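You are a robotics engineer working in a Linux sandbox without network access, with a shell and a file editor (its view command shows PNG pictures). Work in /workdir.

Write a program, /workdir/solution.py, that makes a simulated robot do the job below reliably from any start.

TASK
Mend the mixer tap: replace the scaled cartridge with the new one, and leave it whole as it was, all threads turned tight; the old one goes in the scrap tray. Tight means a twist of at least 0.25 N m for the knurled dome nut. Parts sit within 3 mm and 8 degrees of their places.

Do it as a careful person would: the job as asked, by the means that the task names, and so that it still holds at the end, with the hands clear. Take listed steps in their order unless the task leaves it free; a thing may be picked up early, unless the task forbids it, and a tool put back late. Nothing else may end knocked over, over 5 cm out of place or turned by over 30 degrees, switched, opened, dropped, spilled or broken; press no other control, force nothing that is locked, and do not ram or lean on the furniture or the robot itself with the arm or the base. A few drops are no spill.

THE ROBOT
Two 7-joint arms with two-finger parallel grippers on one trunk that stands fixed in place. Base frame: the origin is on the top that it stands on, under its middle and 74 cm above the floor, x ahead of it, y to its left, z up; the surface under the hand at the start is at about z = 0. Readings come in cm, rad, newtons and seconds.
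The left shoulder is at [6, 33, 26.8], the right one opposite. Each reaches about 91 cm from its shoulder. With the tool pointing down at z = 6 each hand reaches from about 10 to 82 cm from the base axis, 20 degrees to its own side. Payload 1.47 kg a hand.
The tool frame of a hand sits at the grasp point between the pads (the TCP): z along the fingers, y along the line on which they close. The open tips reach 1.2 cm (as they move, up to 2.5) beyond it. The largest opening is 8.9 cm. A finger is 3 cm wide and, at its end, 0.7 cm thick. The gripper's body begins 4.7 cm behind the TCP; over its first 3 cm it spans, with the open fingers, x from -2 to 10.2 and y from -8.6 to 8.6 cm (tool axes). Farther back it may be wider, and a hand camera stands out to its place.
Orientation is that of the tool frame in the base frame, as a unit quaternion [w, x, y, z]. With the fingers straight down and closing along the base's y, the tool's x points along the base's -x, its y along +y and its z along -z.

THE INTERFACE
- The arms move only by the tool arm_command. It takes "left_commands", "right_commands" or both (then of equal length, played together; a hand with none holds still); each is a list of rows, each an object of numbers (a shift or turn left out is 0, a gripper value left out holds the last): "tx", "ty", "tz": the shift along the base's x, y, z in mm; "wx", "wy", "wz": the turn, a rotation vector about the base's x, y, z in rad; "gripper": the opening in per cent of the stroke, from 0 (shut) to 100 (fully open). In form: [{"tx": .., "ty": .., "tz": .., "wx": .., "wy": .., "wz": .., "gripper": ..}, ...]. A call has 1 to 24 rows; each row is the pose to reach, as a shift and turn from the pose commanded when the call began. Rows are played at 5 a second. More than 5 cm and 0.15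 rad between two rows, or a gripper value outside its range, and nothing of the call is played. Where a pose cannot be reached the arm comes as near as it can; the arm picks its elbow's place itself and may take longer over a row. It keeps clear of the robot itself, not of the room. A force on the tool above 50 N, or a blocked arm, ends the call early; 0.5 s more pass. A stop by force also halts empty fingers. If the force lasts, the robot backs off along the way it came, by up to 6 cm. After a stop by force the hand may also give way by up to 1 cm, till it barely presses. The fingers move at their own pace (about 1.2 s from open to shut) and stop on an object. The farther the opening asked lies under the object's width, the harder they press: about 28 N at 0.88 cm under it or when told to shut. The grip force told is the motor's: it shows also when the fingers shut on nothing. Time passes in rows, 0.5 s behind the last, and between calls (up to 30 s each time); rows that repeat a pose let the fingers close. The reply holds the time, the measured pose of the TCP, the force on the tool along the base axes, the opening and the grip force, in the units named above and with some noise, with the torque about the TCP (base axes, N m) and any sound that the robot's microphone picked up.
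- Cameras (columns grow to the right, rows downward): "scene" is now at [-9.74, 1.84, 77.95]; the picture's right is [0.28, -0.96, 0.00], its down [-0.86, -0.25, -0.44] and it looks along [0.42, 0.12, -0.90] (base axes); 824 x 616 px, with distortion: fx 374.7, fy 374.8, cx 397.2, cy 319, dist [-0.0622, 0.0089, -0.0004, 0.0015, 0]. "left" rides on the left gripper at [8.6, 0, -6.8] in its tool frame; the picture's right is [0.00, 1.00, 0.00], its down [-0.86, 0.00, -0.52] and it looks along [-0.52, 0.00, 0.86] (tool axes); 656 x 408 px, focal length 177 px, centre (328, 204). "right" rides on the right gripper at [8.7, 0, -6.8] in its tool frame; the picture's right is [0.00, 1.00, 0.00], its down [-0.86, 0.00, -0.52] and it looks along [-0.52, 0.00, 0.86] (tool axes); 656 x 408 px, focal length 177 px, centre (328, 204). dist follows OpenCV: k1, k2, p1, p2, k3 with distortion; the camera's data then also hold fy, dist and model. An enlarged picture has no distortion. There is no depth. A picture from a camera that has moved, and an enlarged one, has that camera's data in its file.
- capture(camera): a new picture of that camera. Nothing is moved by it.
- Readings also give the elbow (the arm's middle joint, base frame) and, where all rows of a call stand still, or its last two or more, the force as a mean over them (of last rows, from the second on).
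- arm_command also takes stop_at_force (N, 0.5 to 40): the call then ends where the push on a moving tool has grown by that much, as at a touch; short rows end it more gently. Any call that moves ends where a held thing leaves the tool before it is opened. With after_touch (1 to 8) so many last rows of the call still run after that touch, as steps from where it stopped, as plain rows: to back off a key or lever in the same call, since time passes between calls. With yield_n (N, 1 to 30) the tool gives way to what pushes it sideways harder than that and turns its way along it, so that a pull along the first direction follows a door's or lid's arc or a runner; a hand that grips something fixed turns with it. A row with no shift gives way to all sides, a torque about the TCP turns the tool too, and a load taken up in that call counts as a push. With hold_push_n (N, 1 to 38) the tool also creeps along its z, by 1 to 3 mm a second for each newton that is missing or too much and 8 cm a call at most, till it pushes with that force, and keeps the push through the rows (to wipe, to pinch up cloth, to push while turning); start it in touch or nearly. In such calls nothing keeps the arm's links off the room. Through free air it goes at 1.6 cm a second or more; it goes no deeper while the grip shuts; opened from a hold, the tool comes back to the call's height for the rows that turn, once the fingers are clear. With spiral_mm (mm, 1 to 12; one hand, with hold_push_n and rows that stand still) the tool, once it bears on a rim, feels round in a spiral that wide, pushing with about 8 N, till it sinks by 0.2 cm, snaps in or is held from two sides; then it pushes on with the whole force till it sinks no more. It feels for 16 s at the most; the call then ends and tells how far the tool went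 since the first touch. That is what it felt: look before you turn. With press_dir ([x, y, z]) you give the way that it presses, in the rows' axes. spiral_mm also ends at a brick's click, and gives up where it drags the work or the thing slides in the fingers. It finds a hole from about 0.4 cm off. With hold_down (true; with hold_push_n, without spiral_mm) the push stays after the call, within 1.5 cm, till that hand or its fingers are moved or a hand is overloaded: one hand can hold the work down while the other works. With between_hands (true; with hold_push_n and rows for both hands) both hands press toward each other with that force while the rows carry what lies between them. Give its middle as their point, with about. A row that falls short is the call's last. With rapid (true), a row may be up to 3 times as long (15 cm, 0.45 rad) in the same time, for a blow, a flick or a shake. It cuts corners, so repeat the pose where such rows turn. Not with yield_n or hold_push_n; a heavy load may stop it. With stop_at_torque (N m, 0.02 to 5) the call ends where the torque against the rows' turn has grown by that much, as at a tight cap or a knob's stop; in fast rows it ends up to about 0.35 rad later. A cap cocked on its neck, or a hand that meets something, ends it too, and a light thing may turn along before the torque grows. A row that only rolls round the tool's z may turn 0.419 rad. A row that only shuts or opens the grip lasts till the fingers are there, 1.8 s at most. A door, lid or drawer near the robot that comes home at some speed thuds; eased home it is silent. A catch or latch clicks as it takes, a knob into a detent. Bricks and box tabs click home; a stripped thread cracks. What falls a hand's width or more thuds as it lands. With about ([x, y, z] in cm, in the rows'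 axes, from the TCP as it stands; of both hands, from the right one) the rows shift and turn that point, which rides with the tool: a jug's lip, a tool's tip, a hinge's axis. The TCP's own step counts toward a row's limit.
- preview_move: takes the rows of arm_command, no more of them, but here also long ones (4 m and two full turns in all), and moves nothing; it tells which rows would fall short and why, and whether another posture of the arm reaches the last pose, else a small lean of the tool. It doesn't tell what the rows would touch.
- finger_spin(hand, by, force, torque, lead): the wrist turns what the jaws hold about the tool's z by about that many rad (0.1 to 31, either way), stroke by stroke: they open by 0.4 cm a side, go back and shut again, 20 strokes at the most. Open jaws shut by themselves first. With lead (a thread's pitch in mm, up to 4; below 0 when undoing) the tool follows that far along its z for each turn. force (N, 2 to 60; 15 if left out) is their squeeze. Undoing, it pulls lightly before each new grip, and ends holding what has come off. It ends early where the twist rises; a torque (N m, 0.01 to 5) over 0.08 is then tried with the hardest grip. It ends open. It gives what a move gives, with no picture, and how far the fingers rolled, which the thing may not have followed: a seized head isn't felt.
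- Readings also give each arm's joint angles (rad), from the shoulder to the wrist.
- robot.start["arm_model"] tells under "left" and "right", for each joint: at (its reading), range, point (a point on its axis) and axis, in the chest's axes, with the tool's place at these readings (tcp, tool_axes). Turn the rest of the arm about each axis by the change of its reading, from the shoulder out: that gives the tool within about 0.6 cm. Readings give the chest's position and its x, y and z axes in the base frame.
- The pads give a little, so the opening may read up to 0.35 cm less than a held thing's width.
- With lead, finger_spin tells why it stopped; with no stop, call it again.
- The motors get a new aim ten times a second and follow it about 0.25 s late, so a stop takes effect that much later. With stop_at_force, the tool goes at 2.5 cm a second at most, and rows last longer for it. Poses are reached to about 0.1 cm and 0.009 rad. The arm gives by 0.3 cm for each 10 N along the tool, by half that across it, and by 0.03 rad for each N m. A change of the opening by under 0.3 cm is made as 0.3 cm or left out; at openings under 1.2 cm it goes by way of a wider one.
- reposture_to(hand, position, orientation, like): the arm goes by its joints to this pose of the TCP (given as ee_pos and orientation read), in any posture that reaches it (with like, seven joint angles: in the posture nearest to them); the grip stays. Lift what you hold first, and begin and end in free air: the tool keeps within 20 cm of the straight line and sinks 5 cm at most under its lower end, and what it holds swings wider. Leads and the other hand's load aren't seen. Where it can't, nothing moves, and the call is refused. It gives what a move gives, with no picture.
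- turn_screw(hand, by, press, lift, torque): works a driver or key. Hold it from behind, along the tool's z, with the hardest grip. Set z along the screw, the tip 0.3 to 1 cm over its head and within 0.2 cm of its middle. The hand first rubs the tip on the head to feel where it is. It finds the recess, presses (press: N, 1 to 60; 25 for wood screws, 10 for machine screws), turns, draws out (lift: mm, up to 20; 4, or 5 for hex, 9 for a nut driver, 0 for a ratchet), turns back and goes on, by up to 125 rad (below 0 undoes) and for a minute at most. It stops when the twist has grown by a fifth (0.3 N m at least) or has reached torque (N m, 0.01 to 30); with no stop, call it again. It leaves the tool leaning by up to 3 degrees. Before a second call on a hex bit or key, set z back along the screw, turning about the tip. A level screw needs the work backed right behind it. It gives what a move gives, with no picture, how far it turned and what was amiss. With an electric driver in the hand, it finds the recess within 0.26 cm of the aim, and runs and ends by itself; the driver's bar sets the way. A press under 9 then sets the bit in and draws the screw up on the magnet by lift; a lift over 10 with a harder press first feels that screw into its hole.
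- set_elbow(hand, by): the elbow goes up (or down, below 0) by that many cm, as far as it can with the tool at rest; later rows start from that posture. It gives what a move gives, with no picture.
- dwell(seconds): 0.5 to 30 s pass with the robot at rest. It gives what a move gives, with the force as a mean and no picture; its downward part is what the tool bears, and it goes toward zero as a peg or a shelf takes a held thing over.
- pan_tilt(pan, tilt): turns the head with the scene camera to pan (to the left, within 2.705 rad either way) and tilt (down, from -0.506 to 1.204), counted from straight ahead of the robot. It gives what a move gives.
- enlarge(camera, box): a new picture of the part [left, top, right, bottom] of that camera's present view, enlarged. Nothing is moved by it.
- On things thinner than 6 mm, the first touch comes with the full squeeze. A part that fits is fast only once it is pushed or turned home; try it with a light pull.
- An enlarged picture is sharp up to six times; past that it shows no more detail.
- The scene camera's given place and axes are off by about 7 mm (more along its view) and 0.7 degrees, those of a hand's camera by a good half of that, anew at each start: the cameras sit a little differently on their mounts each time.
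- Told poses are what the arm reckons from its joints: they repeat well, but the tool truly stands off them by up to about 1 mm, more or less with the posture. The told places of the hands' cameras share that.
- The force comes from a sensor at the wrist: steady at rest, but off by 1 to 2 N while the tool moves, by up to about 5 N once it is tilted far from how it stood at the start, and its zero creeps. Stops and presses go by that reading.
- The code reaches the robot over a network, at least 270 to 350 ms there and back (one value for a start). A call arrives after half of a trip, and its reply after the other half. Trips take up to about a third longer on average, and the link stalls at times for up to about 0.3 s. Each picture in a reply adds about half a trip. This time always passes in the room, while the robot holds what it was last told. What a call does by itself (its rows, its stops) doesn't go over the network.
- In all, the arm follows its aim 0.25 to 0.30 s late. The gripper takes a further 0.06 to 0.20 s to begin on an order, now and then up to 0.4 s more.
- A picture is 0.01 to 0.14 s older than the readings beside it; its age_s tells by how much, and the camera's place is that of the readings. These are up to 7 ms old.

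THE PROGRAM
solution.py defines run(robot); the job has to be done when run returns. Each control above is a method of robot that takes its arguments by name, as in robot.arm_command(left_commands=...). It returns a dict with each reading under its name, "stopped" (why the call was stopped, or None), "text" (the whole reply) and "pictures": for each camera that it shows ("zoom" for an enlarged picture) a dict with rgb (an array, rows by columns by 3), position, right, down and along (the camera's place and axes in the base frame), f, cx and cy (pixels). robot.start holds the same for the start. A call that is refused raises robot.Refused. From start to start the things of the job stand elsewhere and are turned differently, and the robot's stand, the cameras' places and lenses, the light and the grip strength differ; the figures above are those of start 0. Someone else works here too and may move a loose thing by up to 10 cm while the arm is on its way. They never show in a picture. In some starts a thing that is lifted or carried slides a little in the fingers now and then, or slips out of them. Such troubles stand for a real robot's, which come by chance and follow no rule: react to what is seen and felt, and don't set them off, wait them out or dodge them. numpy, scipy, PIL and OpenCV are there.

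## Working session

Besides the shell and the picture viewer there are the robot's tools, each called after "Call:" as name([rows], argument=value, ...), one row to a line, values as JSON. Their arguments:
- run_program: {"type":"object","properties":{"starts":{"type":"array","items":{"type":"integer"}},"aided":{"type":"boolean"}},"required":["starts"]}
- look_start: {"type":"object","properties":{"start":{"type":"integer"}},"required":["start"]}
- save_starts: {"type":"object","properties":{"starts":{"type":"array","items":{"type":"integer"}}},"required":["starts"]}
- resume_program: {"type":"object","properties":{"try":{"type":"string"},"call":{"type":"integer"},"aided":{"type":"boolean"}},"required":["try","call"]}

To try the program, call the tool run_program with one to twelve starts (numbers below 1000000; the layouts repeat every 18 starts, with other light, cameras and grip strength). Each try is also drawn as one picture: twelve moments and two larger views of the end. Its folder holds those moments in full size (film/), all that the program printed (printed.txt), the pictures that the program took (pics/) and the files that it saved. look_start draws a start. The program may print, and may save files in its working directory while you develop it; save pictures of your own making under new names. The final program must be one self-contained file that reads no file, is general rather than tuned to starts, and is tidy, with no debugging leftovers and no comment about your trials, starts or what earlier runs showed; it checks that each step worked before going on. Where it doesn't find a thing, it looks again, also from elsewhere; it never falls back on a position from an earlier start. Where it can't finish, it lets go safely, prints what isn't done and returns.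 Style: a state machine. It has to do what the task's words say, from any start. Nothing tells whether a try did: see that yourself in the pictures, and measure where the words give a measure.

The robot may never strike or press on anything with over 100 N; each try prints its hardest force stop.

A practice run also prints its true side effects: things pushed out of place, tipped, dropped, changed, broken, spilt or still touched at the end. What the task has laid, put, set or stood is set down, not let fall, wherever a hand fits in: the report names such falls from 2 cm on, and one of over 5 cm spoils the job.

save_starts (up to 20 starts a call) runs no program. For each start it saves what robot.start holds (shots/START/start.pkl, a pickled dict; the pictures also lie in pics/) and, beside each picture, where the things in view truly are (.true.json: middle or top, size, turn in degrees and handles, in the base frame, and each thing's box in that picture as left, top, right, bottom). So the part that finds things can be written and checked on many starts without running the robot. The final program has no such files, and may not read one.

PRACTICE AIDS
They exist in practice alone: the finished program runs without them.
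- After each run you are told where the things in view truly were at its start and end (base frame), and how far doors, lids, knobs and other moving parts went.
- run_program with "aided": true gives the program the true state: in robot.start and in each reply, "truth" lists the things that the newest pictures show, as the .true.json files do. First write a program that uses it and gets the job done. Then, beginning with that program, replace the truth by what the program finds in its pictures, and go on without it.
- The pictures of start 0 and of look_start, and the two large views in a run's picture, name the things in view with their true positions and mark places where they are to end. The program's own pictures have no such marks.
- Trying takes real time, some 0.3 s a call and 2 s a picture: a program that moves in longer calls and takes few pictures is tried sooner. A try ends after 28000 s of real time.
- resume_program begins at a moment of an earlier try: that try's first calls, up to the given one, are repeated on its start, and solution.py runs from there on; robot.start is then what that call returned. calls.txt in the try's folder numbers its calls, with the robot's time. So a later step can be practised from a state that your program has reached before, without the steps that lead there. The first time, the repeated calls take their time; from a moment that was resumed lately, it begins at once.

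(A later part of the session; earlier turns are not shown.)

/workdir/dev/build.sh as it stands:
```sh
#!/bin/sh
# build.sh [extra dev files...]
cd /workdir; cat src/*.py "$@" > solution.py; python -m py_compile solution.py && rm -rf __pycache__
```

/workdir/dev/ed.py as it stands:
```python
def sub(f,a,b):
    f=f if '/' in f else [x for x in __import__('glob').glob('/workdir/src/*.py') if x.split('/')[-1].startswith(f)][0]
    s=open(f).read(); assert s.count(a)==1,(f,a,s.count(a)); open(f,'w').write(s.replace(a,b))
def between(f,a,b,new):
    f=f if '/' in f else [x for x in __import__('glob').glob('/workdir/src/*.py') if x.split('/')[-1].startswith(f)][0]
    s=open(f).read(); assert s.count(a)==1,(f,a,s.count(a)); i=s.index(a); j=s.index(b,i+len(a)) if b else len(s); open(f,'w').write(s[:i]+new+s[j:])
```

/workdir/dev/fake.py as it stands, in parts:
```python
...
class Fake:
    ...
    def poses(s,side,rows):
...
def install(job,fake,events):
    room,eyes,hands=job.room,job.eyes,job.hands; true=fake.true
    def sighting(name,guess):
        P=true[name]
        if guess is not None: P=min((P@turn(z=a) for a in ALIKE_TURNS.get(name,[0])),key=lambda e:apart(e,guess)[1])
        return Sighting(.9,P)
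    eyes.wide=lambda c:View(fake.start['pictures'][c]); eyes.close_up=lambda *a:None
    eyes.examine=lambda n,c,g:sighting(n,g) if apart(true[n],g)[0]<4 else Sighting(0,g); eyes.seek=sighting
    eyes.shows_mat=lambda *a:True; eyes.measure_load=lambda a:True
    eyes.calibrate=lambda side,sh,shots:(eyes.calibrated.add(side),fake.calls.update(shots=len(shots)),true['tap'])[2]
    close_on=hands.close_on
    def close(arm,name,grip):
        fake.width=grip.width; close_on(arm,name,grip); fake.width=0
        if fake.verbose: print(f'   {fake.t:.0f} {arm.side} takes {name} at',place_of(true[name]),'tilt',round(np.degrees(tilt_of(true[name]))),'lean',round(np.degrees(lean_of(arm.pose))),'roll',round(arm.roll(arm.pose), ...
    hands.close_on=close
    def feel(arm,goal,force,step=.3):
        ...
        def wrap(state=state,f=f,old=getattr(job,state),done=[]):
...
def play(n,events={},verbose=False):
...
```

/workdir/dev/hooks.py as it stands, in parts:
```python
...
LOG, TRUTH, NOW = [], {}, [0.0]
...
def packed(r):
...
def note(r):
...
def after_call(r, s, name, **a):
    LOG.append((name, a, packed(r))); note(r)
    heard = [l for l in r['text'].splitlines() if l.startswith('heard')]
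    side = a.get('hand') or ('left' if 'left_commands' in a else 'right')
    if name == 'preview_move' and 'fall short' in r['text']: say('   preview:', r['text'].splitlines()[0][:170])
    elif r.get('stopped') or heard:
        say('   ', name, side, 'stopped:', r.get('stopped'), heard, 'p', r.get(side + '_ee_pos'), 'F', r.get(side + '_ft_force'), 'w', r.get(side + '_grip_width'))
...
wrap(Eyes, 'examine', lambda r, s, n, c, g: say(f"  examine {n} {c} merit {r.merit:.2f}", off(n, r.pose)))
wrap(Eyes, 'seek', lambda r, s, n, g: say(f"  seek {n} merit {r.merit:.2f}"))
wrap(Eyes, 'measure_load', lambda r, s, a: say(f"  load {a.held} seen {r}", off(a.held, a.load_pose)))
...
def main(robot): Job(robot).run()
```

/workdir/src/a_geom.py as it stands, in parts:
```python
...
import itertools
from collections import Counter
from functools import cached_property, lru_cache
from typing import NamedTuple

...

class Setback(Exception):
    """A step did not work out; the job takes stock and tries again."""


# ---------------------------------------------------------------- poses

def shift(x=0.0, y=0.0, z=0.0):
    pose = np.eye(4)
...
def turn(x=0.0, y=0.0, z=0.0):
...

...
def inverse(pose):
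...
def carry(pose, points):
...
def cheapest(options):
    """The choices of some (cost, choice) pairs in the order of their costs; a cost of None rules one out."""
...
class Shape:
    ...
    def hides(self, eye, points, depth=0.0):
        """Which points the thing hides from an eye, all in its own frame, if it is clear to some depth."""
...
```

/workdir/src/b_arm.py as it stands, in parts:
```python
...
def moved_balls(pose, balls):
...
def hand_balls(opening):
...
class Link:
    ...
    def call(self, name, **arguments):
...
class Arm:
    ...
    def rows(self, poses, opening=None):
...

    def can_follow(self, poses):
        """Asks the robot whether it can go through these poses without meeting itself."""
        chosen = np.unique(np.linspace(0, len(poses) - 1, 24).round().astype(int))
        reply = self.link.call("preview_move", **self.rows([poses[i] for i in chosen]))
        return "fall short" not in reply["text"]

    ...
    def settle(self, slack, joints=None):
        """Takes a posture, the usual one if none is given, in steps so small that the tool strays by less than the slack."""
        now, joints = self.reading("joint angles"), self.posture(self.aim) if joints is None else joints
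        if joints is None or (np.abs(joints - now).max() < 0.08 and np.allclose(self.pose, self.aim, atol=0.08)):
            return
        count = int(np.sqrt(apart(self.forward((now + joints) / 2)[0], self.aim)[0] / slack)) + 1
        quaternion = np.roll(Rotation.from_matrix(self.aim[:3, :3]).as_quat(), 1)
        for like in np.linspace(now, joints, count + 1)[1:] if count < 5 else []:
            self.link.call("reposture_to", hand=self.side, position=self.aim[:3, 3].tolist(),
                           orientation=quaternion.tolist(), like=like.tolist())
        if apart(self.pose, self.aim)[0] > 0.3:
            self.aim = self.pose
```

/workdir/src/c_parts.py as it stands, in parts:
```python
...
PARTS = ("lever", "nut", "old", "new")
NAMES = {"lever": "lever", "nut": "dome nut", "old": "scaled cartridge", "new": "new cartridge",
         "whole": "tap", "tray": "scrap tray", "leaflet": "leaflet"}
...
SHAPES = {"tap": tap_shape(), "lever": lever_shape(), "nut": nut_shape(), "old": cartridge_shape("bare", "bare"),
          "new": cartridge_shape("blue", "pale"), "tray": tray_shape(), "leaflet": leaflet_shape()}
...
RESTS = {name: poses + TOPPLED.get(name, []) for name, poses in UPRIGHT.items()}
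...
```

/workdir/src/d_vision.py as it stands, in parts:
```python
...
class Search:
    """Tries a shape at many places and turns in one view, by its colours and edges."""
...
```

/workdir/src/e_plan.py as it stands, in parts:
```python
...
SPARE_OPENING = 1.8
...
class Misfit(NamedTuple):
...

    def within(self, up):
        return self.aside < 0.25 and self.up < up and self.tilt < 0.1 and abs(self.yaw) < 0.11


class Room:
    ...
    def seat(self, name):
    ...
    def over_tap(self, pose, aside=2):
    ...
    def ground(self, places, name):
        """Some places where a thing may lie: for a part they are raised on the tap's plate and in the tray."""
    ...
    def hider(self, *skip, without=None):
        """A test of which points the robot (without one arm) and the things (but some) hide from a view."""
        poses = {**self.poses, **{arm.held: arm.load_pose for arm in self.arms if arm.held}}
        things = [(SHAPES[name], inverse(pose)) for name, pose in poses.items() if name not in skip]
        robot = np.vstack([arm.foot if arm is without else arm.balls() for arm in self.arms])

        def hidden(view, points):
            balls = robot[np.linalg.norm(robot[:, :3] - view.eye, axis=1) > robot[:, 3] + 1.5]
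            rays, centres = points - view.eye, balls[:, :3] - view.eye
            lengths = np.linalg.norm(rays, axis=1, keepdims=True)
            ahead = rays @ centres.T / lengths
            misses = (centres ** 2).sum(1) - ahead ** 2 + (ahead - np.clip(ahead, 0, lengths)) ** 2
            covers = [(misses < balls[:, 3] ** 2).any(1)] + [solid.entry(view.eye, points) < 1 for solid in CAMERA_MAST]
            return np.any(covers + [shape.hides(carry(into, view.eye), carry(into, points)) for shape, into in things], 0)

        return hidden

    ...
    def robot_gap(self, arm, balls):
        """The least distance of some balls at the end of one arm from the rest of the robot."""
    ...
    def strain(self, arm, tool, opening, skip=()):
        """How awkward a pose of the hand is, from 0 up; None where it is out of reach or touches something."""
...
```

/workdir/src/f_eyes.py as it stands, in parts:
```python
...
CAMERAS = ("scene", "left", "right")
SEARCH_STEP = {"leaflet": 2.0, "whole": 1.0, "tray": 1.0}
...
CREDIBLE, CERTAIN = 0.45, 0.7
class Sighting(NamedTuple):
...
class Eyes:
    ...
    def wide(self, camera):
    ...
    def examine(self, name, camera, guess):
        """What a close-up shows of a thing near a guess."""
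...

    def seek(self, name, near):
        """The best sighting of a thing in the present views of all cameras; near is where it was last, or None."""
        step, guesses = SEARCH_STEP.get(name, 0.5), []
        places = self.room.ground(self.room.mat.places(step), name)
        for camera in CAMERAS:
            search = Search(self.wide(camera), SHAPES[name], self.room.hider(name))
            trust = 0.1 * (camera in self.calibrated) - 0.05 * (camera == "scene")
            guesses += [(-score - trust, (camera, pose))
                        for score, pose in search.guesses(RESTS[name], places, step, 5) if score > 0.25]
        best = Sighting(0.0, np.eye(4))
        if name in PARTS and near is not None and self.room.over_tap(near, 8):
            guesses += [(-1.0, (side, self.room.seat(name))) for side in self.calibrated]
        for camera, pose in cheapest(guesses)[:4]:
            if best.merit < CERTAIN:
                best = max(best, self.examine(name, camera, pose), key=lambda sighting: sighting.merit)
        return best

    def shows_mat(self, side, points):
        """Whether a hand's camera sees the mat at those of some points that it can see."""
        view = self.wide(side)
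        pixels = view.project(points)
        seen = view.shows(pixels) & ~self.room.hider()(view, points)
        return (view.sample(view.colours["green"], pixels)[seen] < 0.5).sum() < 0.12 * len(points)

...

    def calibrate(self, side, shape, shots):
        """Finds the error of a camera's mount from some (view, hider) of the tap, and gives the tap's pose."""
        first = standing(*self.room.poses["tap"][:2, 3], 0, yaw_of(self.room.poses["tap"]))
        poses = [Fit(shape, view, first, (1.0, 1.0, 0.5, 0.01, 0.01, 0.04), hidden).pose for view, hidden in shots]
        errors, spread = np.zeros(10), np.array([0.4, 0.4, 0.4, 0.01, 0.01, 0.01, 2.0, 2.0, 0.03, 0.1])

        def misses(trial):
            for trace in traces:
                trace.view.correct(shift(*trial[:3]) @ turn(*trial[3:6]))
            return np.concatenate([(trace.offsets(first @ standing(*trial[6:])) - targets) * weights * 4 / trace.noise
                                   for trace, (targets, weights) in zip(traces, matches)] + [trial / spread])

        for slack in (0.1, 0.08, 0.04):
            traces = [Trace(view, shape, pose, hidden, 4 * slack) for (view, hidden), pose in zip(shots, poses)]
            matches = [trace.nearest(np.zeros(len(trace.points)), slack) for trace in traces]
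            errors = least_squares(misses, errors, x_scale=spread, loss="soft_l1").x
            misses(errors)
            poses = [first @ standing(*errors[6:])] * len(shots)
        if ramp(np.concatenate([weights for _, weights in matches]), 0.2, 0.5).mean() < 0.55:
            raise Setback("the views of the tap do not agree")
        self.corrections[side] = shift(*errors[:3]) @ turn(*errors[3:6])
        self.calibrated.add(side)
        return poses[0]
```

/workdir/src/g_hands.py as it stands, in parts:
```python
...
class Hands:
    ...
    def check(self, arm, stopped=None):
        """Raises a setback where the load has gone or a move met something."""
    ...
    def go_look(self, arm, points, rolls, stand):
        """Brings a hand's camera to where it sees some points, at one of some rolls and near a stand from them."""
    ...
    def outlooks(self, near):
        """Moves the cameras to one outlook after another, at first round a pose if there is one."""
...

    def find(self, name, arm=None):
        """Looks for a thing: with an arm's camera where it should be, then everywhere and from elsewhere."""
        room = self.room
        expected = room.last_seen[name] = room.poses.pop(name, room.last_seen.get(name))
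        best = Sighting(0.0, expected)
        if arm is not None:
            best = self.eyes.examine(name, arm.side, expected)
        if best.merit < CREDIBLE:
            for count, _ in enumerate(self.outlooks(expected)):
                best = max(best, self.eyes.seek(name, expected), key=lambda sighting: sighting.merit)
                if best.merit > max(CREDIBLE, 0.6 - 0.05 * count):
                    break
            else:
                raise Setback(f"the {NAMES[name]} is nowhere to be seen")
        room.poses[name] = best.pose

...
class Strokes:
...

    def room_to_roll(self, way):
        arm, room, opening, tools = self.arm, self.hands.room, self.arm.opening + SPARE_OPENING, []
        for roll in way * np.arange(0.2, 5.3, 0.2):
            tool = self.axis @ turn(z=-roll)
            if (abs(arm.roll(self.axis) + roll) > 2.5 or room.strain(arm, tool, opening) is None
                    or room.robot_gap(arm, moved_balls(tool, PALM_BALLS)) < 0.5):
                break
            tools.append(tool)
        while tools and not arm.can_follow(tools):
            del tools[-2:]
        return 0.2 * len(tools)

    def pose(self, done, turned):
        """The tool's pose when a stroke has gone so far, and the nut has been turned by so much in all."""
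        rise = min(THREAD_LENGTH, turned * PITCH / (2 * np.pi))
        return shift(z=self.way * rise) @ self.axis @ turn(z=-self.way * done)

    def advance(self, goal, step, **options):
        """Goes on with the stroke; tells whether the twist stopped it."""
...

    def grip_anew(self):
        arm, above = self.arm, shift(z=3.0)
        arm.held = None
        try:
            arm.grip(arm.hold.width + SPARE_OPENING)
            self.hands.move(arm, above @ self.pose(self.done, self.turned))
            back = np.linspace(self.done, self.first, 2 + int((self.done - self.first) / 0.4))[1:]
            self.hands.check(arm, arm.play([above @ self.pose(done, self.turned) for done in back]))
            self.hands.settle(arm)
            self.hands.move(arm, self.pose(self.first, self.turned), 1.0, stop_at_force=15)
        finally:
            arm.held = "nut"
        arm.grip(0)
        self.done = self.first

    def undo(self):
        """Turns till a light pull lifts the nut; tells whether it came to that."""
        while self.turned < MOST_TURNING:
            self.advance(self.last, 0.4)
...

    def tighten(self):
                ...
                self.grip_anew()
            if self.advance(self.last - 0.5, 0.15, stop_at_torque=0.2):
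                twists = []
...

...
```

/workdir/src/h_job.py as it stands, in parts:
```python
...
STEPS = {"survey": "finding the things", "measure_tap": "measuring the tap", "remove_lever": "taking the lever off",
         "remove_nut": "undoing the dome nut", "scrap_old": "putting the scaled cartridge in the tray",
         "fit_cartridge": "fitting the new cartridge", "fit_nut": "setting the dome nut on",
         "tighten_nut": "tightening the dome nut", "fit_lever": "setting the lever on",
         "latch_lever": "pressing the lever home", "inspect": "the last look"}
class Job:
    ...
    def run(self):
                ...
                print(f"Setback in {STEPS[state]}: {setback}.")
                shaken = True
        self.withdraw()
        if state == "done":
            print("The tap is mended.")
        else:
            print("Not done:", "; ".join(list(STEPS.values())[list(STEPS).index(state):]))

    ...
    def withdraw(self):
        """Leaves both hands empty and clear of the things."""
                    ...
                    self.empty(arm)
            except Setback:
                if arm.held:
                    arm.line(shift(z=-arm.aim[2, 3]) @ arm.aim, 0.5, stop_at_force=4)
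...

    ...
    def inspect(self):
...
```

```bash
cd /workdir/dev; cat > /tmp/e.py <<'E'
from ed import *
sub('a','''class Setback(Exception):
    """A step did not work out; the job takes stock and tries again."""
''','''class Setback(Exception):
    """A step did not work out; the job takes stock and tries again."""


class Impasse(Exception):
    """The job cannot go on."""
''')
sub('a','from collections import Counter\n','from collections import Counter\nfrom contextlib import suppress\n')
sub('b','''        for like in np.linspace(now, joints, count + 1)[1:] if count < 5 else []:
            self.link.call("reposture_to", hand=self.side, position=self.aim[:3, 3].tolist(),
                           orientation=quaternion.tolist(), like=like.tolist())
''','''        with suppress(Setback):
            for like in np.linspace(now, joints, count + 1)[1:] if count < 5 else []:
                self.link.call("reposture_to", hand=self.side, position=self.aim[:3, 3].tolist(),
                               orientation=quaternion.tolist(), like=like.tolist())
''')
sub('b','''    def can_follow(self, poses):''','''    def can_follow(self, poses, opening=None):''')
sub('b','''**self.rows([poses[i] for i in chosen]))''','''**self.rows([poses[i] for i in chosen], opening))''')
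sub('e','''        things = [(SHAPES[name], inverse(pose)) for name, pose in poses.items() if name not in skip]
''','''        things = [(SHAPES[name], inverse(pose), -1.5 if name == "leaflet" else 0.0)
                  for name, pose in poses.items() if name not in skip]
''')
sub('e','''            return np.any(covers + [shape.hides(carry(into, view.eye), carry(into, points)) for shape, into in things], 0)
''','''            covers += [shape.hides(carry(into, view.eye), carry(into, points), depth) for shape, into, depth in things]
            return np.any(covers, axis=0)
''')
sub('e','''    def within(self, up):
        return self.aside < 0.25 and self.up < up and self.tilt < 0.1 and abs(self.yaw) < 0.11
''','''    def within(self, up):
        return self.aside < 0.28 and self.up < up and self.tilt < 0.07 + 0.1 * up and abs(self.yaw) < 0.11
''')
between('f','    def seek(self, name, near):','    def shows_mat','''    def seek(self, name, near, duds):
        """The best sighting of a thing in the present views of all cameras, but not at some poses that were duds.

        Near is where the thing was last, or None.
        """
        def new(pose, others):
            return all(np.linalg.norm(np.ptp([carry(each, SHAPES[name].middle) for each in (pose, other)], axis=0)) > 3
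                       for other in others)

        step, guesses = SEARCH_STEP.get(name, 0.5), []
        places = self.room.ground(self.room.mat.places(step), name)
        if name in PARTS and near is not None and self.room.over_tap(near, 8):
            guesses += [(-2.0, (side, self.room.seat(name))) for side in self.calibrated]
        for camera in CAMERAS:
            search = Search(self.wide(camera), SHAPES[name], self.room.hider(name))
            trust = 0.1 * (camera in self.calibrated) - 0.05 * (camera == "scene")
            guesses += [(-score - trust, (camera, pose))
                        for score, pose in search.guesses(RESTS[name], places, step, 5) if score > 0.25]
        best, examined = Sighting(0.0, np.eye(4)), {camera: list(duds) for camera in CAMERAS}
        for camera, pose in itertools.islice((each for each in cheapest(guesses) if new(each[1], examined[each[0]])), 4):
            best = max(best, self.examine(name, camera, pose), key=lambda sighting: sighting.merit)
            examined[camera].append(pose)
            if best.merit > CERTAIN:
                break
        return best

''')
between('g','    def find(self, name, arm=None):','    def calibrate','''    def inspect(self, name, pose, height):
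        """What the working hand's camera shows of a thing near a pose, from a good place at some height."""
        self.room.poses[name], points = pose, carry(pose, SHAPES[name].points[::4])
        try:
            self.go_look(self.main, points, np.radians([0, 45, -45, 90, -90, 135, -135]), np.array([6, 0, height]))
        finally:
            self.room.last_seen[name] = self.room.poses.pop(name)
        return self.eyes.examine(name, self.main.side, pose)

    def search(self, name, near):
        """Looks for a thing everywhere and from many places; a calibrated camera has to confirm what the others see."""
        duds = []
        for count, _ in enumerate(self.outlooks(near)):
            sighting = self.eyes.seek(name, near, duds)
            if self.main.side in self.eyes.calibrated and sighting.merit > 0.8 * CREDIBLE:
                closer = self.inspect(name, sighting.pose, 22)
                if closer.merit > CREDIBLE:
                    return closer.pose
                if sighting.merit > CERTAIN:
                    return sighting.pose
                duds.append(sighting.pose)
            elif sighting.merit > max(CREDIBLE, 0.6 - 0.05 * count):
                return sighting.pose
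        raise Impasse(f"the {NAMES[name]} is nowhere to be seen")

    def find(self, name, arm=None):
        """Measures a thing with an arm's camera where it should be, or else searches for it."""
        room = self.room
        expected = room.last_seen[name] = room.poses.pop(name, room.last_seen.get(name))
        sighting = self.eyes.examine(name, arm.side, expected) if arm else Sighting(0.0, expected)
        room.poses[name] = sighting.pose if sighting.merit > CREDIBLE else self.search(name, expected)

    def look_at(self, name, height):
        """Takes the working hand to a good view of a thing, and measures it anew."""
        expected = self.room.poses[name]
        sighting = self.inspect(name, expected, height)
        self.room.poses[name] = sighting.pose if sighting.merit > CREDIBLE else self.search(name, expected)

''')
between('g','    def room_to_roll','    def pose(self','''    def room_to_roll(self, way):
        arm, room, opening, tools = self.arm, self.hands.room, self.arm.opening + SPARE_OPENING, []
        for roll in way * np.arange(0.2, 5.5, 0.2):
            tool = self.axis @ turn(z=-roll)
            if (abs(arm.roll(self.axis) + roll) > 2.7 or room.strain(arm, tool, opening) is None
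                    or room.robot_gap(arm, moved_balls(tool, hand_balls(opening))) < 0.5):
                break
            tools.append(tool)
        while tools and not arm.can_follow(tools, opening):
            del tools[-2:]
        return 0.2 * max(0, len(tools) - 1)

''')
between('g','    def grip_anew(self):','    def undo','''    def grip_anew(self):
        arm, room, grip = self.arm, self.hands.room, self.arm.hold
        room.poses["nut"], arm.held, arm.hold = arm.load_pose, None, None
        arm.grip(grip.width + SPARE_OPENING)
        back = np.linspace(self.done, self.first, 2 + int((self.done - self.first) / 0.4))[1:]
        self.hands.check(arm, arm.play([self.pose(done, self.turned) for done in back]))
        arm.grip(0)
        room.last_seen["nut"], arm.held, arm.hold, self.done = room.poses.pop("nut"), "nut", grip, self.first

''')
sub('g','self.advance(self.last - 0.5, 0.15, stop_at_torque=0.2)','self.advance(self.last - 0.5, 0.07, stop_at_torque=0.2)')
sub('h','''                shaken = True
        self.withdraw()''','''                shaken = True
            except Impasse as impasse:
                print(f"Giving up in {STEPS[state]}: {impasse}.")
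                break
        self.withdraw()''')
sub('h','''            except Setback:
                if arm.held:''','''            except (Setback, Impasse):
                if arm.held:''')
sub('./hooks.py','''wrap(Eyes, 'seek', lambda r, s, n, g: say''','''wrap(Eyes, 'seek', lambda r, s, n, g, d: say''')
sub('./hooks.py','''    LOG.append((name, a, packed(r))); note(r)
''','''    LOG.append((name, a, packed(r))); note(r)
    if NOW[0] > 1500: raise RuntimeError('dev time cap')
''')
sub('./fake.py',"eyes.seek=sighting","eyes.seek=lambda n,g,d:sighting(n,g)")
E
python /tmp/e.py 2>&1 || (cp /tmp/e.py ./_e.py; python _e.py; rm _e.py); python fake.py 0 4 9 12 14
```

```text
Traceback (most recent call last):
  File "/tmp/e.py", line 1, in <module>
    from ed import *
ModuleNotFoundError: No module named 'ed'
0 right idle [18.99 55.51 38.  ] [ 0.32 -1.11 -0.6 ] sim 216s cpu 8s {'short': 0, 'shots': 8, 'puts': 7, 'range1 2.6': -1.1, 'range-1 2.6': -1.1} ['The dome nut withstands 0.50 N m.', 'The tap is mended.'] []
4 left idle [ 32.   -32.99  38.  ] [ 0.   -0.71  0.  ] sim 252s cpu 6s {'short': 0, 'shots': 8, 'puts': 8, 'range1 4.8': 0.1, 'range-1 4.8': 0.1} ['The dome nut withstands 0.50 N m.', 'The tap is mended.'] []
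9 right idle [40.77 23.65 38.  ] [ 0.26 -0.38  0.  ] sim 218s cpu 6s {'short': 0, 'shots': 8, 'puts': 7, 'range1 4.8': -0.1, 'range-1 4.8': -0.1} ['The dome nut withstands 0.50 N m.', 'The tap is mended.'] []
12 right idle [31.13 39.74 38.  ] [ 1.11 -1.11 -0.6 ] sim 224s cpu 17s {'short': 0, 'shots': 8, 'puts': 7, 'range1 4.8': 0.0, 'range-1 4.8': 0.0} ['The dome nut withstands 0.50 N m.', 'The tap is mended.'] []
14 right idle [40.77 23.69 38.  ] [ 0.26 -0.38  0.  ] sim 247s cpu 6s {'short': 0, 'shots': 8, 'puts': 8, 'range1 4.8': 0.1, 'range-1 4.8': 0.1} ['The dome nut withstands 0.50 N m.', 'The tap is mended.'] []
```

```bash
cd /workdir; dev/build.sh dev/hooks.py
```

```text
(no output)
```

Call:
run_program(starts=[0,3,4,6,7,8,9,10,11,12,14,23], aided=true)

```text
start 0: the program ran to its end; ended at 560 s after 363 calls; force stops 0; side effects: none; picture: runs/022_start0/film.png
truly, at the start (base frame, cm): new cartridge middle [13.0, 10.1, 3.3], turned 11.0 degrees; knurled dome nut middle [18.0, 25.0, 10.9], turned 0.0 degrees; tap lever middle [18.0, 21.5, 14.1], turned 0.0 degrees; scrap top [18.9, -10.4, 0.4], turned -65.0 degrees; leaflet middle [39.6, 37.4, 13.3], turned -75.0 degrees; scrap tray middle [18.9, -10.4, 1.5], turned -65.0 degrees
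truly, at the end (base frame, cm): new cartridge middle [13.0, 10.1, 3.3], turned 11.0 degrees; knurled dome nut middle [18.0, 25.0, 11.5], turned -126.0 degrees; tap lever middle [31.9, 3.0, 1.7], turned -81.0 degrees; scaled cartridge middle [18.0, 25.0, 11.0], turned 0.0 degrees; scrap top [18.9, -10.4, 0.4], turned -65.0 degrees; leaflet middle [39.6, 37.4, 13.3], turned -75.0 degrees; scrap tray middle [18.9, -10.4, 1.5], turned -65.0 degrees
in row 3 (left hand): the arm was blocked; the commanded pose is now the measured one [] p [17.98, 25.11, 12.99] F [-0.3, 0.9, -0.2] w 5.28
Setback in undoing the dome nut: a move was stopped: stopped in row 3 (left hand): the arm was blocked; the commanded pose is now the measured one.
[360 t554] == withdraw cpu 20
[361 t555]     arm_command right stopped: stopped in row 4 (left hand): the arm was blocked; the commanded pose is now the measured one [] p [17.98, 25.11, 12.99] F [-0.3, 0.8, -0.1] w 5.28
[362 t556]     arm_command right stopped: stopped in row 3 (right hand): the force on the tool changed by as much as was asked; the commanded pose now lies on the row's line, as far along as the tool got [] p [17.98, 25.11, 12.99] F [-0.2, 1.0, 0.5] w 5.28
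Not done: undoing the dome nut; putting the scaled cartridge in the tray; fitting the new cartridge; setting the dome nut on; tightening the dome nut; setting the lever on; pressing the lever home; the last look
[364 t560] END cpu 20

start 3: the program ran to its end; ended at 563 s after 315 calls; force stops 0; side effects: none; picture: runs/022_start3/film.png
truly, at the start (base frame, cm): new cartridge middle [15.7, 23.6, 3.3], turned -70.0 degrees; knurled dome nut middle [23.0, 15.0, 10.9], turned 0.0 degrees; tap lever middle [23.0, 11.5, 14.1], turned 0.0 degrees; scrap top [29.2, -13.9, 0.4], turned -87.0 degrees; leaflet middle [53.1, 4.7, 13.3], turned -69.0 degrees; scrap tray middle [29.2, -13.9, 1.5], turned -87.0 degrees
truly, at the end (base frame, cm): new cartridge middle [23.0, 15.1, 11.0], turned 0.0 degrees; knurled dome nut middle [23.0, 15.0, 10.9], turned -52.0 degrees; tap lever middle [23.0, 11.6, 14.1], turned 1.0 degrees; scaled cartridge middle [29.1, -14.1, 3.7], turned -51.0 degrees; scrap top [29.2, -13.9, 0.4], turned -87.0 degrees; scrap tray middle [29.2, -13.9, 1.5], turned -87.0 degrees; leaflet middle [53.1, 4.7, 13.3], turned -69.0 degrees
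0.86 at [22.98 15.1  12.61] yaw 1 tilt 1 | err [0.   0.17 0.17] 1deg truetilt 1
[282 t510] == latch_lever cpu 22
[288 t521]     arm_command right stopped: stopped in row 10 (right hand): the force on the tool changed by as much as was asked; the commanded pose now lies on the row's line, as far along as the tool got [] p [23.02, 15.06, 17.61] F [0.3, -0.3, 1.1] w 0.0
[305 t545]     arm_command right stopped: None ['heard: snap'] p [23.02, 15.01, 17.46] F [-1.0, -5.2, 27.4] w 0.0
[306 t546]   pressed to [23.02 14.99 17.48]
[309 t550]   examine lever right merit 0.73 at [22.96 15.03 12.41] yaw 1 tilt 0 | err [-0.01  0.03  0.01] -0deg truetilt 0
[309 t550] == inspect cpu 22
[314 t557]   examine old right merit 0.81 at [ 29.1  -13.97   0.42] yaw -52 tilt 0 | err [0.01 0.11 0.01] -1deg truetilt 0
[315 t557]   examine tray right merit 0.70 at [ 29.1  -13.74  -0.01] yaw 93 tilt 0 | err [-0.11  0.16 -0.04] 0deg truetilt 0
[315 t557] == withdraw cpu 24
The tap is mended.
[316 t563] END cpu 24

start 4: the program ran to its end; ended at 665 s after 361 calls; force stops 0; side effects: none; picture: runs/022_start4/film.png
truly, at the start (base frame, cm): new cartridge middle [18.6, 25.5, 3.3], turned -87.0 degrees; knurled dome nut middle [33.9, 22.6, 10.9], turned -45.0 degrees; tap lever middle [31.5, 20.2, 14.1], turned -45.0 degrees; scrap top [17.7, -7.7, 0.4], turned -137.0 degrees; leaflet middle [50.4, 11.0, 13.3], turned -129.0 degrees
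truly, at the end (base frame, cm): new cartridge middle [34.0, 22.6, 11.0], turned -45.0 degrees; knurled dome nut middle [33.9, 22.6, 10.9], turned 91.0 degrees; tap lever middle [31.5, 20.2, 14.1], turned -44.0 degrees; scaled cartridge middle [17.9, -8.1, 3.7], turned -134.0 degrees; scrap top [17.7, -7.7, 0.4], turned -137.0 degrees; scrap tray middle [17.7, -7.7, 1.5], turned -137.0 degrees
rit 0.75 at [34.07 22.69 12.67] yaw -44 tilt 2 | err [0.15 0.01 0.39] -0deg truetilt 2 BAD
[330 t613] == latch_lever cpu 28
[336 t625]     arm_command left stopped: stopped in row 9 (left hand): the force on the tool changed by as much as was asked; the commanded pose now lies on the row's line, as far along as the tool got [] p [34.02, 22.58, 17.63] F [0.4, 0.2, 0.7] w 0.0
[350 t645]     arm_command left stopped: None ['heard: snap'] p [33.97, 22.58, 17.5] F [-3.7, 1.5, 26.6] w 0.0
[351 t646]   pressed to [33.97 22.58 17.51]
[354 t650]   examine lever left merit 0.81 at [34.01 22.6  12.38] yaw -44 tilt 0 | err [ 0.13 -0.03 -0.02] -0deg truetilt 0
[354 t650] == inspect cpu 28
[360 t660]   examine old left merit 0.76 at [18.   -8.23  0.41] yaw -131 tilt 0 | err [ 0.09 -0.13  0.01] 3deg truetilt 0
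[361 t660]   examine tray left merit 0.70 at [17.73 -7.83 -0.03] yaw 43 tilt 0 | err [ 0.02 -0.12 -0.09] 0deg truetilt 0
[361 t660] == withdraw cpu 30
The tap is mended.
[362 t665] END cpu 30

start 6: the program ran to its end; ended at 597 s after 318 calls; force stops 0; side effects: none; picture: runs/022_start6/film.png
truly, at the start (base frame, cm): new cartridge middle [30.7, -1.2, 3.3], turned 9.0 degrees; knurled dome nut middle [19.8, -8.5, 10.9], turned 45.0 degrees; tap lever middle [22.2, -10.9, 14.1], turned 45.0 degrees; scrap top [49.8, -26.6, 0.4], turned -67.0 degrees; leaflet middle [48.1, 4.2, 13.3], turned -50.0 degrees; scrap tray middle [49.8, -26.6, 1.5], turned -67.0 degrees
truly, at the end (base frame, cm): new cartridge middle [19.8, -8.4, 11.0], turned 45.0 degrees; knurled dome nut middle [19.8, -8.5, 10.9], turned -177.0 degrees; tap lever middle [22.3, -10.9, 14.1], turned 45.0 degrees; scaled cartridge middle [50.1, -26.5, 3.7], turned -82.0 degrees; scrap top [49.8, -26.6, 0.4], turned -67.0 degrees; scrap tray middle [49.8, -26.6, 1.5], turned -67.0 degrees; leaflet middle [48.1, 4.2, 13.3], turned -50.0 degrees
 at [19.78 -8.44 12.53] yaw 45 tilt 1 | err [-0.08  0.05  0.  ] 0deg truetilt 0
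[293 t551] == latch_lever cpu 22
[299 t564]     arm_command right stopped: stopped in row 9 (right hand): the force on the tool changed by as much as was asked; the commanded pose now lies on the row's line, as far along as the tool got [] p [19.81, -8.4, 17.58] F [-0.1, 0.1, 0.4] w 0.0
[308 t577]     arm_command right stopped: None ['heard: snap'] p [19.78, -8.43, 17.44] F [-0.9, -4.6, 16.9] w 0.0
[309 t578]   pressed to [19.77 -8.48 17.45]
[312 t582]   examine lever right merit 0.81 at [19.77 -8.46 12.42] yaw 45 tilt 0 | err [-0.11  0.05  0.02] 0deg truetilt 0
[312 t582] == inspect cpu 23
[317 t591]   examine old right merit 0.85 at [ 50.1  -26.41   0.41] yaw -82 tilt 0 | err [0.   0.08 0.01] -0deg truetilt 0
[318 t591]   examine tray right merit 0.61 at [ 49.71 -26.59  -0.04] yaw 113 tilt 0 | err [-0.1   0.01 -0.08] -0deg truetilt 0
[318 t591] == withdraw cpu 24
The tap is mended.
[319 t597] END cpu 24

start 7: the program ran to its end; ended at 564 s after 308 calls; force stops 0; side effects: none; picture: runs/022_start7/film.png
truly, at the start (base frame, cm): new cartridge middle [18.0, 14.4, 3.3], turned 73.0 degrees; knurled dome nut middle [33.9, 22.6, 10.9], turned -45.0 degrees; tap lever middle [31.5, 20.2, 14.1], turned -45.0 degrees; scrap top [23.7, -0.5, 0.4], turned 160.0 degrees; scrap tray middle [23.7, -0.5, 1.5], turned 160.0 degrees; leaflet middle [56.4, 12.6, 13.3], turned -118.0 degrees
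truly, at the end (base frame, cm): knurled dome nut middle [33.9, 22.6, 10.9], turned -106.0 degrees; tap lever middle [31.5, 20.2, 14.1], turned -44.0 degrees; scaled cartridge middle [23.7, -0.5, 3.7], turned -152.0 degrees; scrap top [23.7, -0.5, 0.4], turned 160.0 degrees; scrap tray middle [23.7, -0.5, 1.5], turned 160.0 degrees; leaflet middle [56.4, 12.6, 13.3], turned -118.0 degrees
0.79 at [33.9  22.8  12.64] yaw -44 tilt 2 | err [-0.01  0.21  0.28] -0deg truetilt 2
[280 t515] == latch_lever cpu 23
[286 t528]     arm_command left stopped: stopped in row 10 (left hand): the force on the tool changed by as much as was asked; the commanded pose now lies on the row's line, as far along as the tool got [] p [33.88, 22.71, 17.61] F [-0.5, 0.5, 1.8] w 0.0
[297 t544]     arm_command left stopped: None ['heard: snap'] p [33.89, 22.73, 17.46] F [-5.1, 2.5, 23.2] w 0.0
[298 t545]   pressed to [33.89 22.73 17.48]
[301 t548]   examine lever left merit 0.69 at [33.87 22.72 12.38] yaw -44 tilt 0 | err [-0.01  0.09 -0.02] -0deg truetilt 0
[301 t548] == inspect cpu 23
[307 t558]   examine old left merit 0.76 at [23.66 -0.38  0.42] yaw -152 tilt 0 | err [-0.05  0.12  0.01] -0deg truetilt 0
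[308 t558]   examine tray left merit 0.90 at [23.85 -0.75  0.04] yaw 160 tilt 0 | err [ 0.16 -0.26 -0.02] 0deg truetilt 0
[308 t558] == withdraw cpu 25
The tap is mended.
[309 t564] END cpu 25

start 8: the program ran to its end; ended at 622 s after 332 calls; force stops 0; side effects: none; picture: runs/022_start8/film.png
truly, at the start (base frame, cm): new cartridge middle [23.6, 12.4, 3.3], turned -132.0 degrees; knurled dome nut middle [33.9, 22.6, 10.9], turned -45.0 degrees; tap lever middle [31.5, 20.2, 14.1], turned -45.0 degrees; scrap top [25.1, -2.2, 0.4], turned -51.0 degrees; leaflet middle [60.5, 14.3, 13.3], turned -116.0 degrees; scrap tray middle [25.1, -2.2, 1.5], turned -51.0 degrees
truly, at the end (base frame, cm): new cartridge middle [34.0, 22.6, 11.0], turned -45.0 degrees; knurled dome nut middle [33.9, 22.6, 10.9], turned -128.0 degrees; tap lever middle [31.5, 20.2, 14.1], turned -45.0 degrees; scaled cartridge middle [25.2, -2.3, 3.7], turned -151.0 degrees; scrap top [25.1, -2.2, 0.4], turned -51.0 degrees; scrap tray middle [25.1, -2.2, 1.5], turned -51.0 degrees; leaflet middle [60.5, 14.3, 13.3], turned -116.0 degrees
r left merit 0.81 at [34.   22.72 12.66] yaw -44 tilt 2 | err [0.09 0.13 0.28] -0deg truetilt 2
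[301 t567] == latch_lever cpu 23
[307 t580]     arm_command left stopped: stopped in row 9 (left hand): the force on the tool changed by as much as was asked; the commanded pose now lies on the row's line, as far along as the tool got [] p [33.97, 22.65, 17.57] F [0.0, 0.4, 1.0] w 0.0
[321 t601]     arm_command left stopped: None ['heard: snap'] p [33.9, 22.68, 17.43] F [-3.2, 1.6, 26.4] w 0.0
[322 t602]   pressed to [33.81 22.67 17.47]
[325 t606]   examine lever left merit 0.67 at [33.93 22.66 12.43] yaw -45 tilt 0 | err [0.04 0.04 0.03] 0deg truetilt 0
[325 t606] == inspect cpu 24
[331 t616]   examine old left merit 0.83 at [25.23 -2.24  0.42] yaw -152 tilt 0 | err [0.02 0.06 0.01] -1deg truetilt 0
[332 t616]   examine tray left merit 0.60 at [25.04 -2.06 -0.04] yaw 129 tilt 0 | err [-0.06  0.15 -0.1 ] 0deg truetilt 0
[332 t616] == withdraw cpu 25
The tap is mended.
[333 t622] END cpu 25

start 9: the program ran to its end; ended at 572 s after 315 calls; force stops 0; side effects: none; picture: runs/022_start9/film.png
truly, at the start (base frame, cm): new cartridge middle [46.5, -27.2, 3.3], turned -11.0 degrees; knurled dome nut middle [34.0, -22.6, 10.9], turned 45.0 degrees; tap lever middle [36.4, -25.1, 14.1], turned 45.0 degrees; scrap top [47.4, -52.1, 0.4], turned -56.0 degrees; leaflet middle [50.9, 5.7, 13.3], turned -37.0 degrees
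truly, at the end (base frame, cm): knurled dome nut middle [33.9, -22.6, 10.9], turned -15.0 degrees; tap lever middle [36.4, -25.0, 14.1], turned 46.0 degrees; scaled cartridge middle [47.6, -52.2, 3.7], turned 65.0 degrees; scrap top [47.4, -52.1, 0.4], turned -56.0 degrees; scrap tray middle [47.4, -52.1, 1.5], turned -56.0 degrees; leaflet middle [50.9, 5.7, 13.3], turned -37.0 degrees
2.74  12.59] yaw 45 tilt 0 | err [-0.15 -0.13  0.19] -1deg truetilt 1
[287 t524] == latch_lever cpu 26
[293 t536]     arm_command right stopped: stopped in row 10 (right hand): the force on the tool changed by as much as was asked; the commanded pose now lies on the row's line, as far along as the tool got [] p [33.91, -22.75, 17.54] F [-0.5, 0.0, 1.4] w 0.0
[304 t552]     arm_command right stopped: None ['heard: snap'] p [33.85, -22.71, 17.44] F [-5.2, -0.3, 21.8] w 0.0
[305 t553]   pressed to [ 33.84 -22.71  17.45]
[308 t556]   examine lever right merit 0.68 at [ 33.87 -22.77  12.36] yaw 46 tilt 0 | err [-0.07 -0.12 -0.04] 0deg truetilt 0
[308 t556] == inspect cpu 26
[314 t566]   examine old right merit 0.78 at [ 47.58 -52.37   0.41] yaw 66 tilt 0 | err [-0.03 -0.17  0.  ] 1deg truetilt 0
[315 t566]   examine tray right merit 0.59 at [ 47.42 -52.14  -0.04] yaw 124 tilt 1 | err [ 0.01 -0.03 -0.12] 0deg truetilt 0
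[315 t566] == withdraw cpu 28
The tap is mended.
[316 t572] END cpu 28

start 10: the program ran to its end; ended at 645 s after 362 calls; force stops 0; side effects: none; picture: runs/022_start10/film.png
truly, at the start (base frame, cm): new cartridge middle [11.0, 1.0, 3.3], turned -133.0 degrees; knurled dome nut middle [18.0, 10.0, 10.9], turned 0.0 degrees; tap lever middle [18.0, 6.5, 14.1], turned 0.0 degrees; scrap top [24.3, -12.0, 0.4], turned -140.0 degrees; leaflet middle [51.4, 10.8, 13.3], turned -100.0 degrees; scrap tray middle [24.3, -12.0, 1.5], turned -140.0 degrees
truly, at the end (base frame, cm): new cartridge middle [18.0, 10.0, 11.0], turned 180.0 degrees; knurled dome nut middle [18.0, 10.0, 10.9], turned -56.0 degrees; tap lever middle [18.1, 6.5, 14.1], turned 1.0 degrees; scaled cartridge middle [24.6, -11.7, 3.7], turned -41.0 degrees; scrap top [24.3, -12.0, 0.4], turned -140.0 degrees; scrap tray middle [24.3, -12.0, 1.5], turned -140.0 degrees; leaflet middle [51.4, 10.8, 13.3], turned -100.0 degrees
 at [18.07 10.   12.68] yaw 0 tilt 2 | err [0.07 0.05 0.33] 0deg truetilt 2 BAD
[330 t591] == latch_lever cpu 28
[337 t604]     arm_command right stopped: stopped in row 10 (right hand): the force on the tool changed by as much as was asked; the commanded pose now lies on the row's line, as far along as the tool got [] p [18.09, 9.94, 17.58] F [0.5, -0.6, 0.7] w 0.0
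[353 t628]     arm_command right stopped: None ['heard: snap'] p [18.06, 9.91, 17.42] F [-1.0, -5.1, 28.8] w 0.0
[354 t630]   pressed to [18.02  9.91 17.43]
[357 t633]   examine lever right merit 0.78 at [17.97  9.93 12.38] yaw 1 tilt 0 | err [-0.08  0.02 -0.02] -0deg truetilt 0
[357 t633] == inspect cpu 28
[361 t639]   examine old right merit 0.82 at [ 24.64 -11.7    0.43] yaw -40 tilt 0 | err [ 0.04 -0.01  0.02] 1deg truetilt 0
[362 t639]   examine tray right merit 0.85 at [ 24.27 -12.04  -0.03] yaw 40 tilt 0 | err [-0.03 -0.05 -0.07] 0deg truetilt 0
[362 t639] == withdraw cpu 29
The tap is mended.
[363 t645] END cpu 29

start 11: the program ran to its end; ended at 689 s after 368 calls; force stops 0; side effects: none; picture: runs/022_start11/film.png
truly, at the start (base frame, cm): new cartridge middle [48.5, -52.0, 3.3], turned -138.0 degrees; knurled dome nut middle [34.0, -22.6, 10.9], turned 45.0 degrees; tap lever middle [36.4, -25.1, 14.1], turned 45.0 degrees; scrap top [55.0, -33.9, 0.4], turned -28.0 degrees; leaflet middle [49.9, -0.1, 13.3], turned -47.0 degrees; scrap tray middle [55.0, -33.9, 1.5], turned -28.0 degrees
truly, at the end (base frame, cm): knurled dome nut middle [34.0, -22.6, 10.9], turned 131.0 degrees; tap lever middle [36.4, -25.0, 14.1], turned 46.0 degrees; scaled cartridge middle [55.1, -33.9, 3.7], turned 89.0 degrees; scrap top [55.0, -33.9, 0.4], turned -28.0 degrees; scrap tray middle [55.0, -33.9, 1.5], turned -28.0 degrees; leaflet middle [49.9, -0.1, 13.3], turned -47.0 degrees
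04 -22.58  12.62] yaw 46 tilt 2 | err [0.13 0.04 0.65] 0deg truetilt 5 BAD
[343 t644] == latch_lever cpu 28
[349 t657]     arm_command right stopped: stopped in row 10 (right hand): the force on the tool changed by as much as was asked; the commanded pose now lies on the row's line, as far along as the tool got [] p [33.99, -22.61, 17.6] F [-0.2, 0.3, 1.1] w 0.0
[358 t671]     arm_command right stopped: None ['heard: snap'] p [33.98, -22.58, 17.48] F [-4.2, -0.8, 16.0] w 0.0
[359 t672]   pressed to [ 33.98 -22.58  17.49]
[362 t676]   examine lever right merit 0.73 at [ 33.94 -22.65  12.32] yaw 46 tilt 0 | err [ 0.01  0.   -0.08] 0deg truetilt 0
[362 t676] == inspect cpu 28
[367 t683]   examine old right merit 0.74 at [ 55.2  -33.9    0.41] yaw 89 tilt 0 | err [0.1  0.   0.01] -0deg truetilt 0
[368 t683]   examine tray right merit 0.47 at [ 55.11 -33.7   -0.03] yaw 152 tilt 0 | err [ 0.1  0.2 -0.1] -0deg truetilt 0
[368 t683] == withdraw cpu 30
The tap is mended.
[369 t689] END cpu 30

start 12: the program ran to its end; ended at 643 s after 335 calls; force stops 0; side effects: none; picture: runs/022_start12/film.png
truly, at the start (base frame, cm): new cartridge middle [27.8, -19.1, 3.3], turned 55.0 degrees; knurled dome nut middle [23.0, -5.0, 10.9], turned 0.0 degrees; tap lever middle [23.0, -8.5, 14.1], turned 0.0 degrees; scrap top [20.8, -38.7, 0.4], turned -105.0 degrees; leaflet middle [49.8, 0.8, 13.3], turned -92.0 degrees; scrap tray middle [20.8, -38.7, 1.5], turned -105.0 degrees
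truly, at the end (base frame, cm): new cartridge middle [23.0, -5.0, 11.0], turned -180.0 degrees; knurled dome nut middle [23.0, -5.0, 10.9], turned -153.0 degrees; tap lever middle [23.0, -8.5, 14.1], turned 0.0 degrees; scaled cartridge middle [20.7, -38.7, 3.7], turned -111.0 degrees; scrap top [20.8, -38.7, 0.4], turned -105.0 degrees; scrap tray middle [20.8, -38.7, 1.5], turned -105.0 degrees; leaflet middle [49.8, 0.8, 13.3], turned -92.0 degrees
t 0.83 at [23.07 -4.93 12.61] yaw 0 tilt 2 | err [0.   0.12 0.25] -1deg truetilt 2
[303 t586] == latch_lever cpu 31
[309 t599]     arm_command right stopped: stopped in row 10 (right hand): the force on the tool changed by as much as was asked; the commanded pose now lies on the row's line, as far along as the tool got [] p [23.07, -4.94, 17.63] F [-0.1, 0.1, 1.1] w 0.0
[325 t623]     arm_command right stopped: None ['heard: snap'] p [23.05, -5.03, 17.49] F [-1.6, -3.8, 30.3] w 0.0
[326 t624]   pressed to [22.99 -5.1  17.52]
[329 t628]   examine lever right merit 0.81 at [23.06 -5.01 12.4 ] yaw 0 tilt 0 | err [0.07 0.09 0.  ] 0deg truetilt 0
[329 t628] == inspect cpu 32
[334 t637]   examine old right merit 0.81 at [ 20.76 -38.6    0.41] yaw -111 tilt 0 | err [0.05 0.08 0.01] -0deg truetilt 0
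[335 t637]   examine tray right merit 0.99 at [ 20.8  -38.64  -0.07] yaw 75 tilt 1 | err [-0.02  0.06 -0.14] 0deg truetilt 0
[335 t637] == withdraw cpu 33
The tap is mended.
[336 t643] END cpu 33

start 14: the program ran to its end; ended at 1504 s after 822 calls; force stops 0; side effects: none; picture: runs/022_start14/film.png
truly, at the start (base frame, cm): new cartridge middle [18.5, -40.4, 3.3], turned 101.0 degrees; knurled dome nut middle [26.9, -15.5, 10.9], turned 45.0 degrees; tap lever middle [29.3, -18.0, 14.1], turned 45.0 degrees; scrap top [44.7, -34.5, 0.4], turned -51.0 degrees; leaflet middle [49.5, -8.0, 13.3], turned -38.0 degrees
truly, at the end (base frame, cm): new cartridge middle [26.9, -15.5, 11.0], turned 45.0 degrees; knurled dome nut middle [26.9, -15.5, 10.9], turned 68.0 degrees; tap lever middle [18.7, 4.7, 1.0], turned 162.0 degrees; scaled cartridge middle [44.8, -34.4, 3.7], turned 88.0 degrees; scrap top [44.7, -34.5, 0.4], turned -51.0 degrees; leaflet middle [49.5, -8.0, 13.3], turned -38.0 degrees
: Job(robot).run()
                     ~~~~~~~~~~~~~~^^
  File "solution.py", line 1717, in run
    self.withdraw()
    ~~~~~~~~~~~~~^^
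  File "solution.py", line 1957, in new
    r = old(s, *a, **k)
  File "solution.py", line 1753, in withdraw
    arm.line(shift(z=30 - arm.aim[2, 3]) @ arm.aim, stop_at_force=10)
    ~~~~~~~~^^^^^^^^^^^^^^^^^^^^^^^^^^^^^^^^^^^^^^^^^^^^^^^^^^^^^^^^^
  File "solution.py", line 427, in line
    return self.play(straight(self.aim, goal, step), **options)
           ~~~~~~~~~^^^^^^^^^^^^^^^^^^^^^^^^^^^^^^^^^^^^^^^^^^^
  File "solution.py", line 418, in play
    reply = self.link.call("arm_command", **self.rows(batch, opening), **options)
  File "solution.py", line 1958, in new
    if after: after(r, s, *a, **k)
              ~~~~~^^^^^^^^^^^^^^^
  File "solution.py", line 1963, in after_call
    if NOW[0] > 1500: raise RuntimeError('dev time cap')
                      ^^^^^^^^^^^^^^^^^^^^^^^^^^^^^^^^^^
RuntimeError: dev time cap

[823 t1504] END cpu 286

start 23: the program ran to its end; ended at 575 s after 303 calls; force stops 0; side effects: none; picture: runs/022_start23/film.png
truly, at the start (base frame, cm): new cartridge middle [29.5, -32.1, 3.3], turned -7.0 degrees; knurled dome nut middle [23.0, -15.0, 10.9], turned 0.0 degrees; tap lever middle [23.0, -18.5, 14.1], turned 0.0 degrees; scrap top [17.2, -47.9, 0.4], turned -92.0 degrees; leaflet middle [50.8, -11.6, 13.3], turned -102.0 degrees
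truly, at the end (base frame, cm): new cartridge middle [23.0, -15.0, 11.0], turned 0.0 degrees; knurled dome nut middle [23.0, -15.0, 10.9], turned -58.0 degrees; tap lever middle [23.0, -18.5, 14.1], turned 1.0 degrees; scaled cartridge middle [17.5, -47.7, 3.7], turned -142.0 degrees; scrap top [17.2, -47.9, 0.4], turned -92.0 degrees; scrap tray middle [17.2, -47.9, 1.5], turned -92.0 degrees
96  12.6 ] yaw -0 tilt 2 | err [0.08 0.09 0.14] -0deg truetilt 1
[275 t524] == latch_lever cpu 26
[281 t537]     arm_command right stopped: stopped in row 10 (right hand): the force on the tool changed by as much as was asked; the commanded pose now lies on the row's line, as far along as the tool got [] p [23.03, -14.99, 17.6] F [-0.4, -0.2, 0.4] w 0.0
[292 t553]     arm_command right stopped: None ['heard: snap'] p [23.03, -15.03, 17.46] F [-4.0, -3.0, 21.9] w 0.0
[293 t555]   pressed to [ 22.97 -15.06  17.5 ]
[296 t558]   examine lever right merit 0.70 at [ 23.   -15.02  12.37] yaw 1 tilt 0 | err [ 0.05  0.07 -0.03] -0deg truetilt 0
[296 t558] == inspect cpu 26
[302 t568]   examine old right merit 0.83 at [ 17.57 -47.8    0.42] yaw -142 tilt 0 | err [ 0.05 -0.1   0.01] 0deg truetilt 0
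[303 t568]   examine tray right merit 0.88 at [ 17.52 -47.91   0.01] yaw 89 tilt 1 | err [ 0.34  0.   -0.11] 1deg truetilt 0 BAD
[303 t568] == withdraw cpu 28
The tap is mended.
[304 t574] END cpu 28
```

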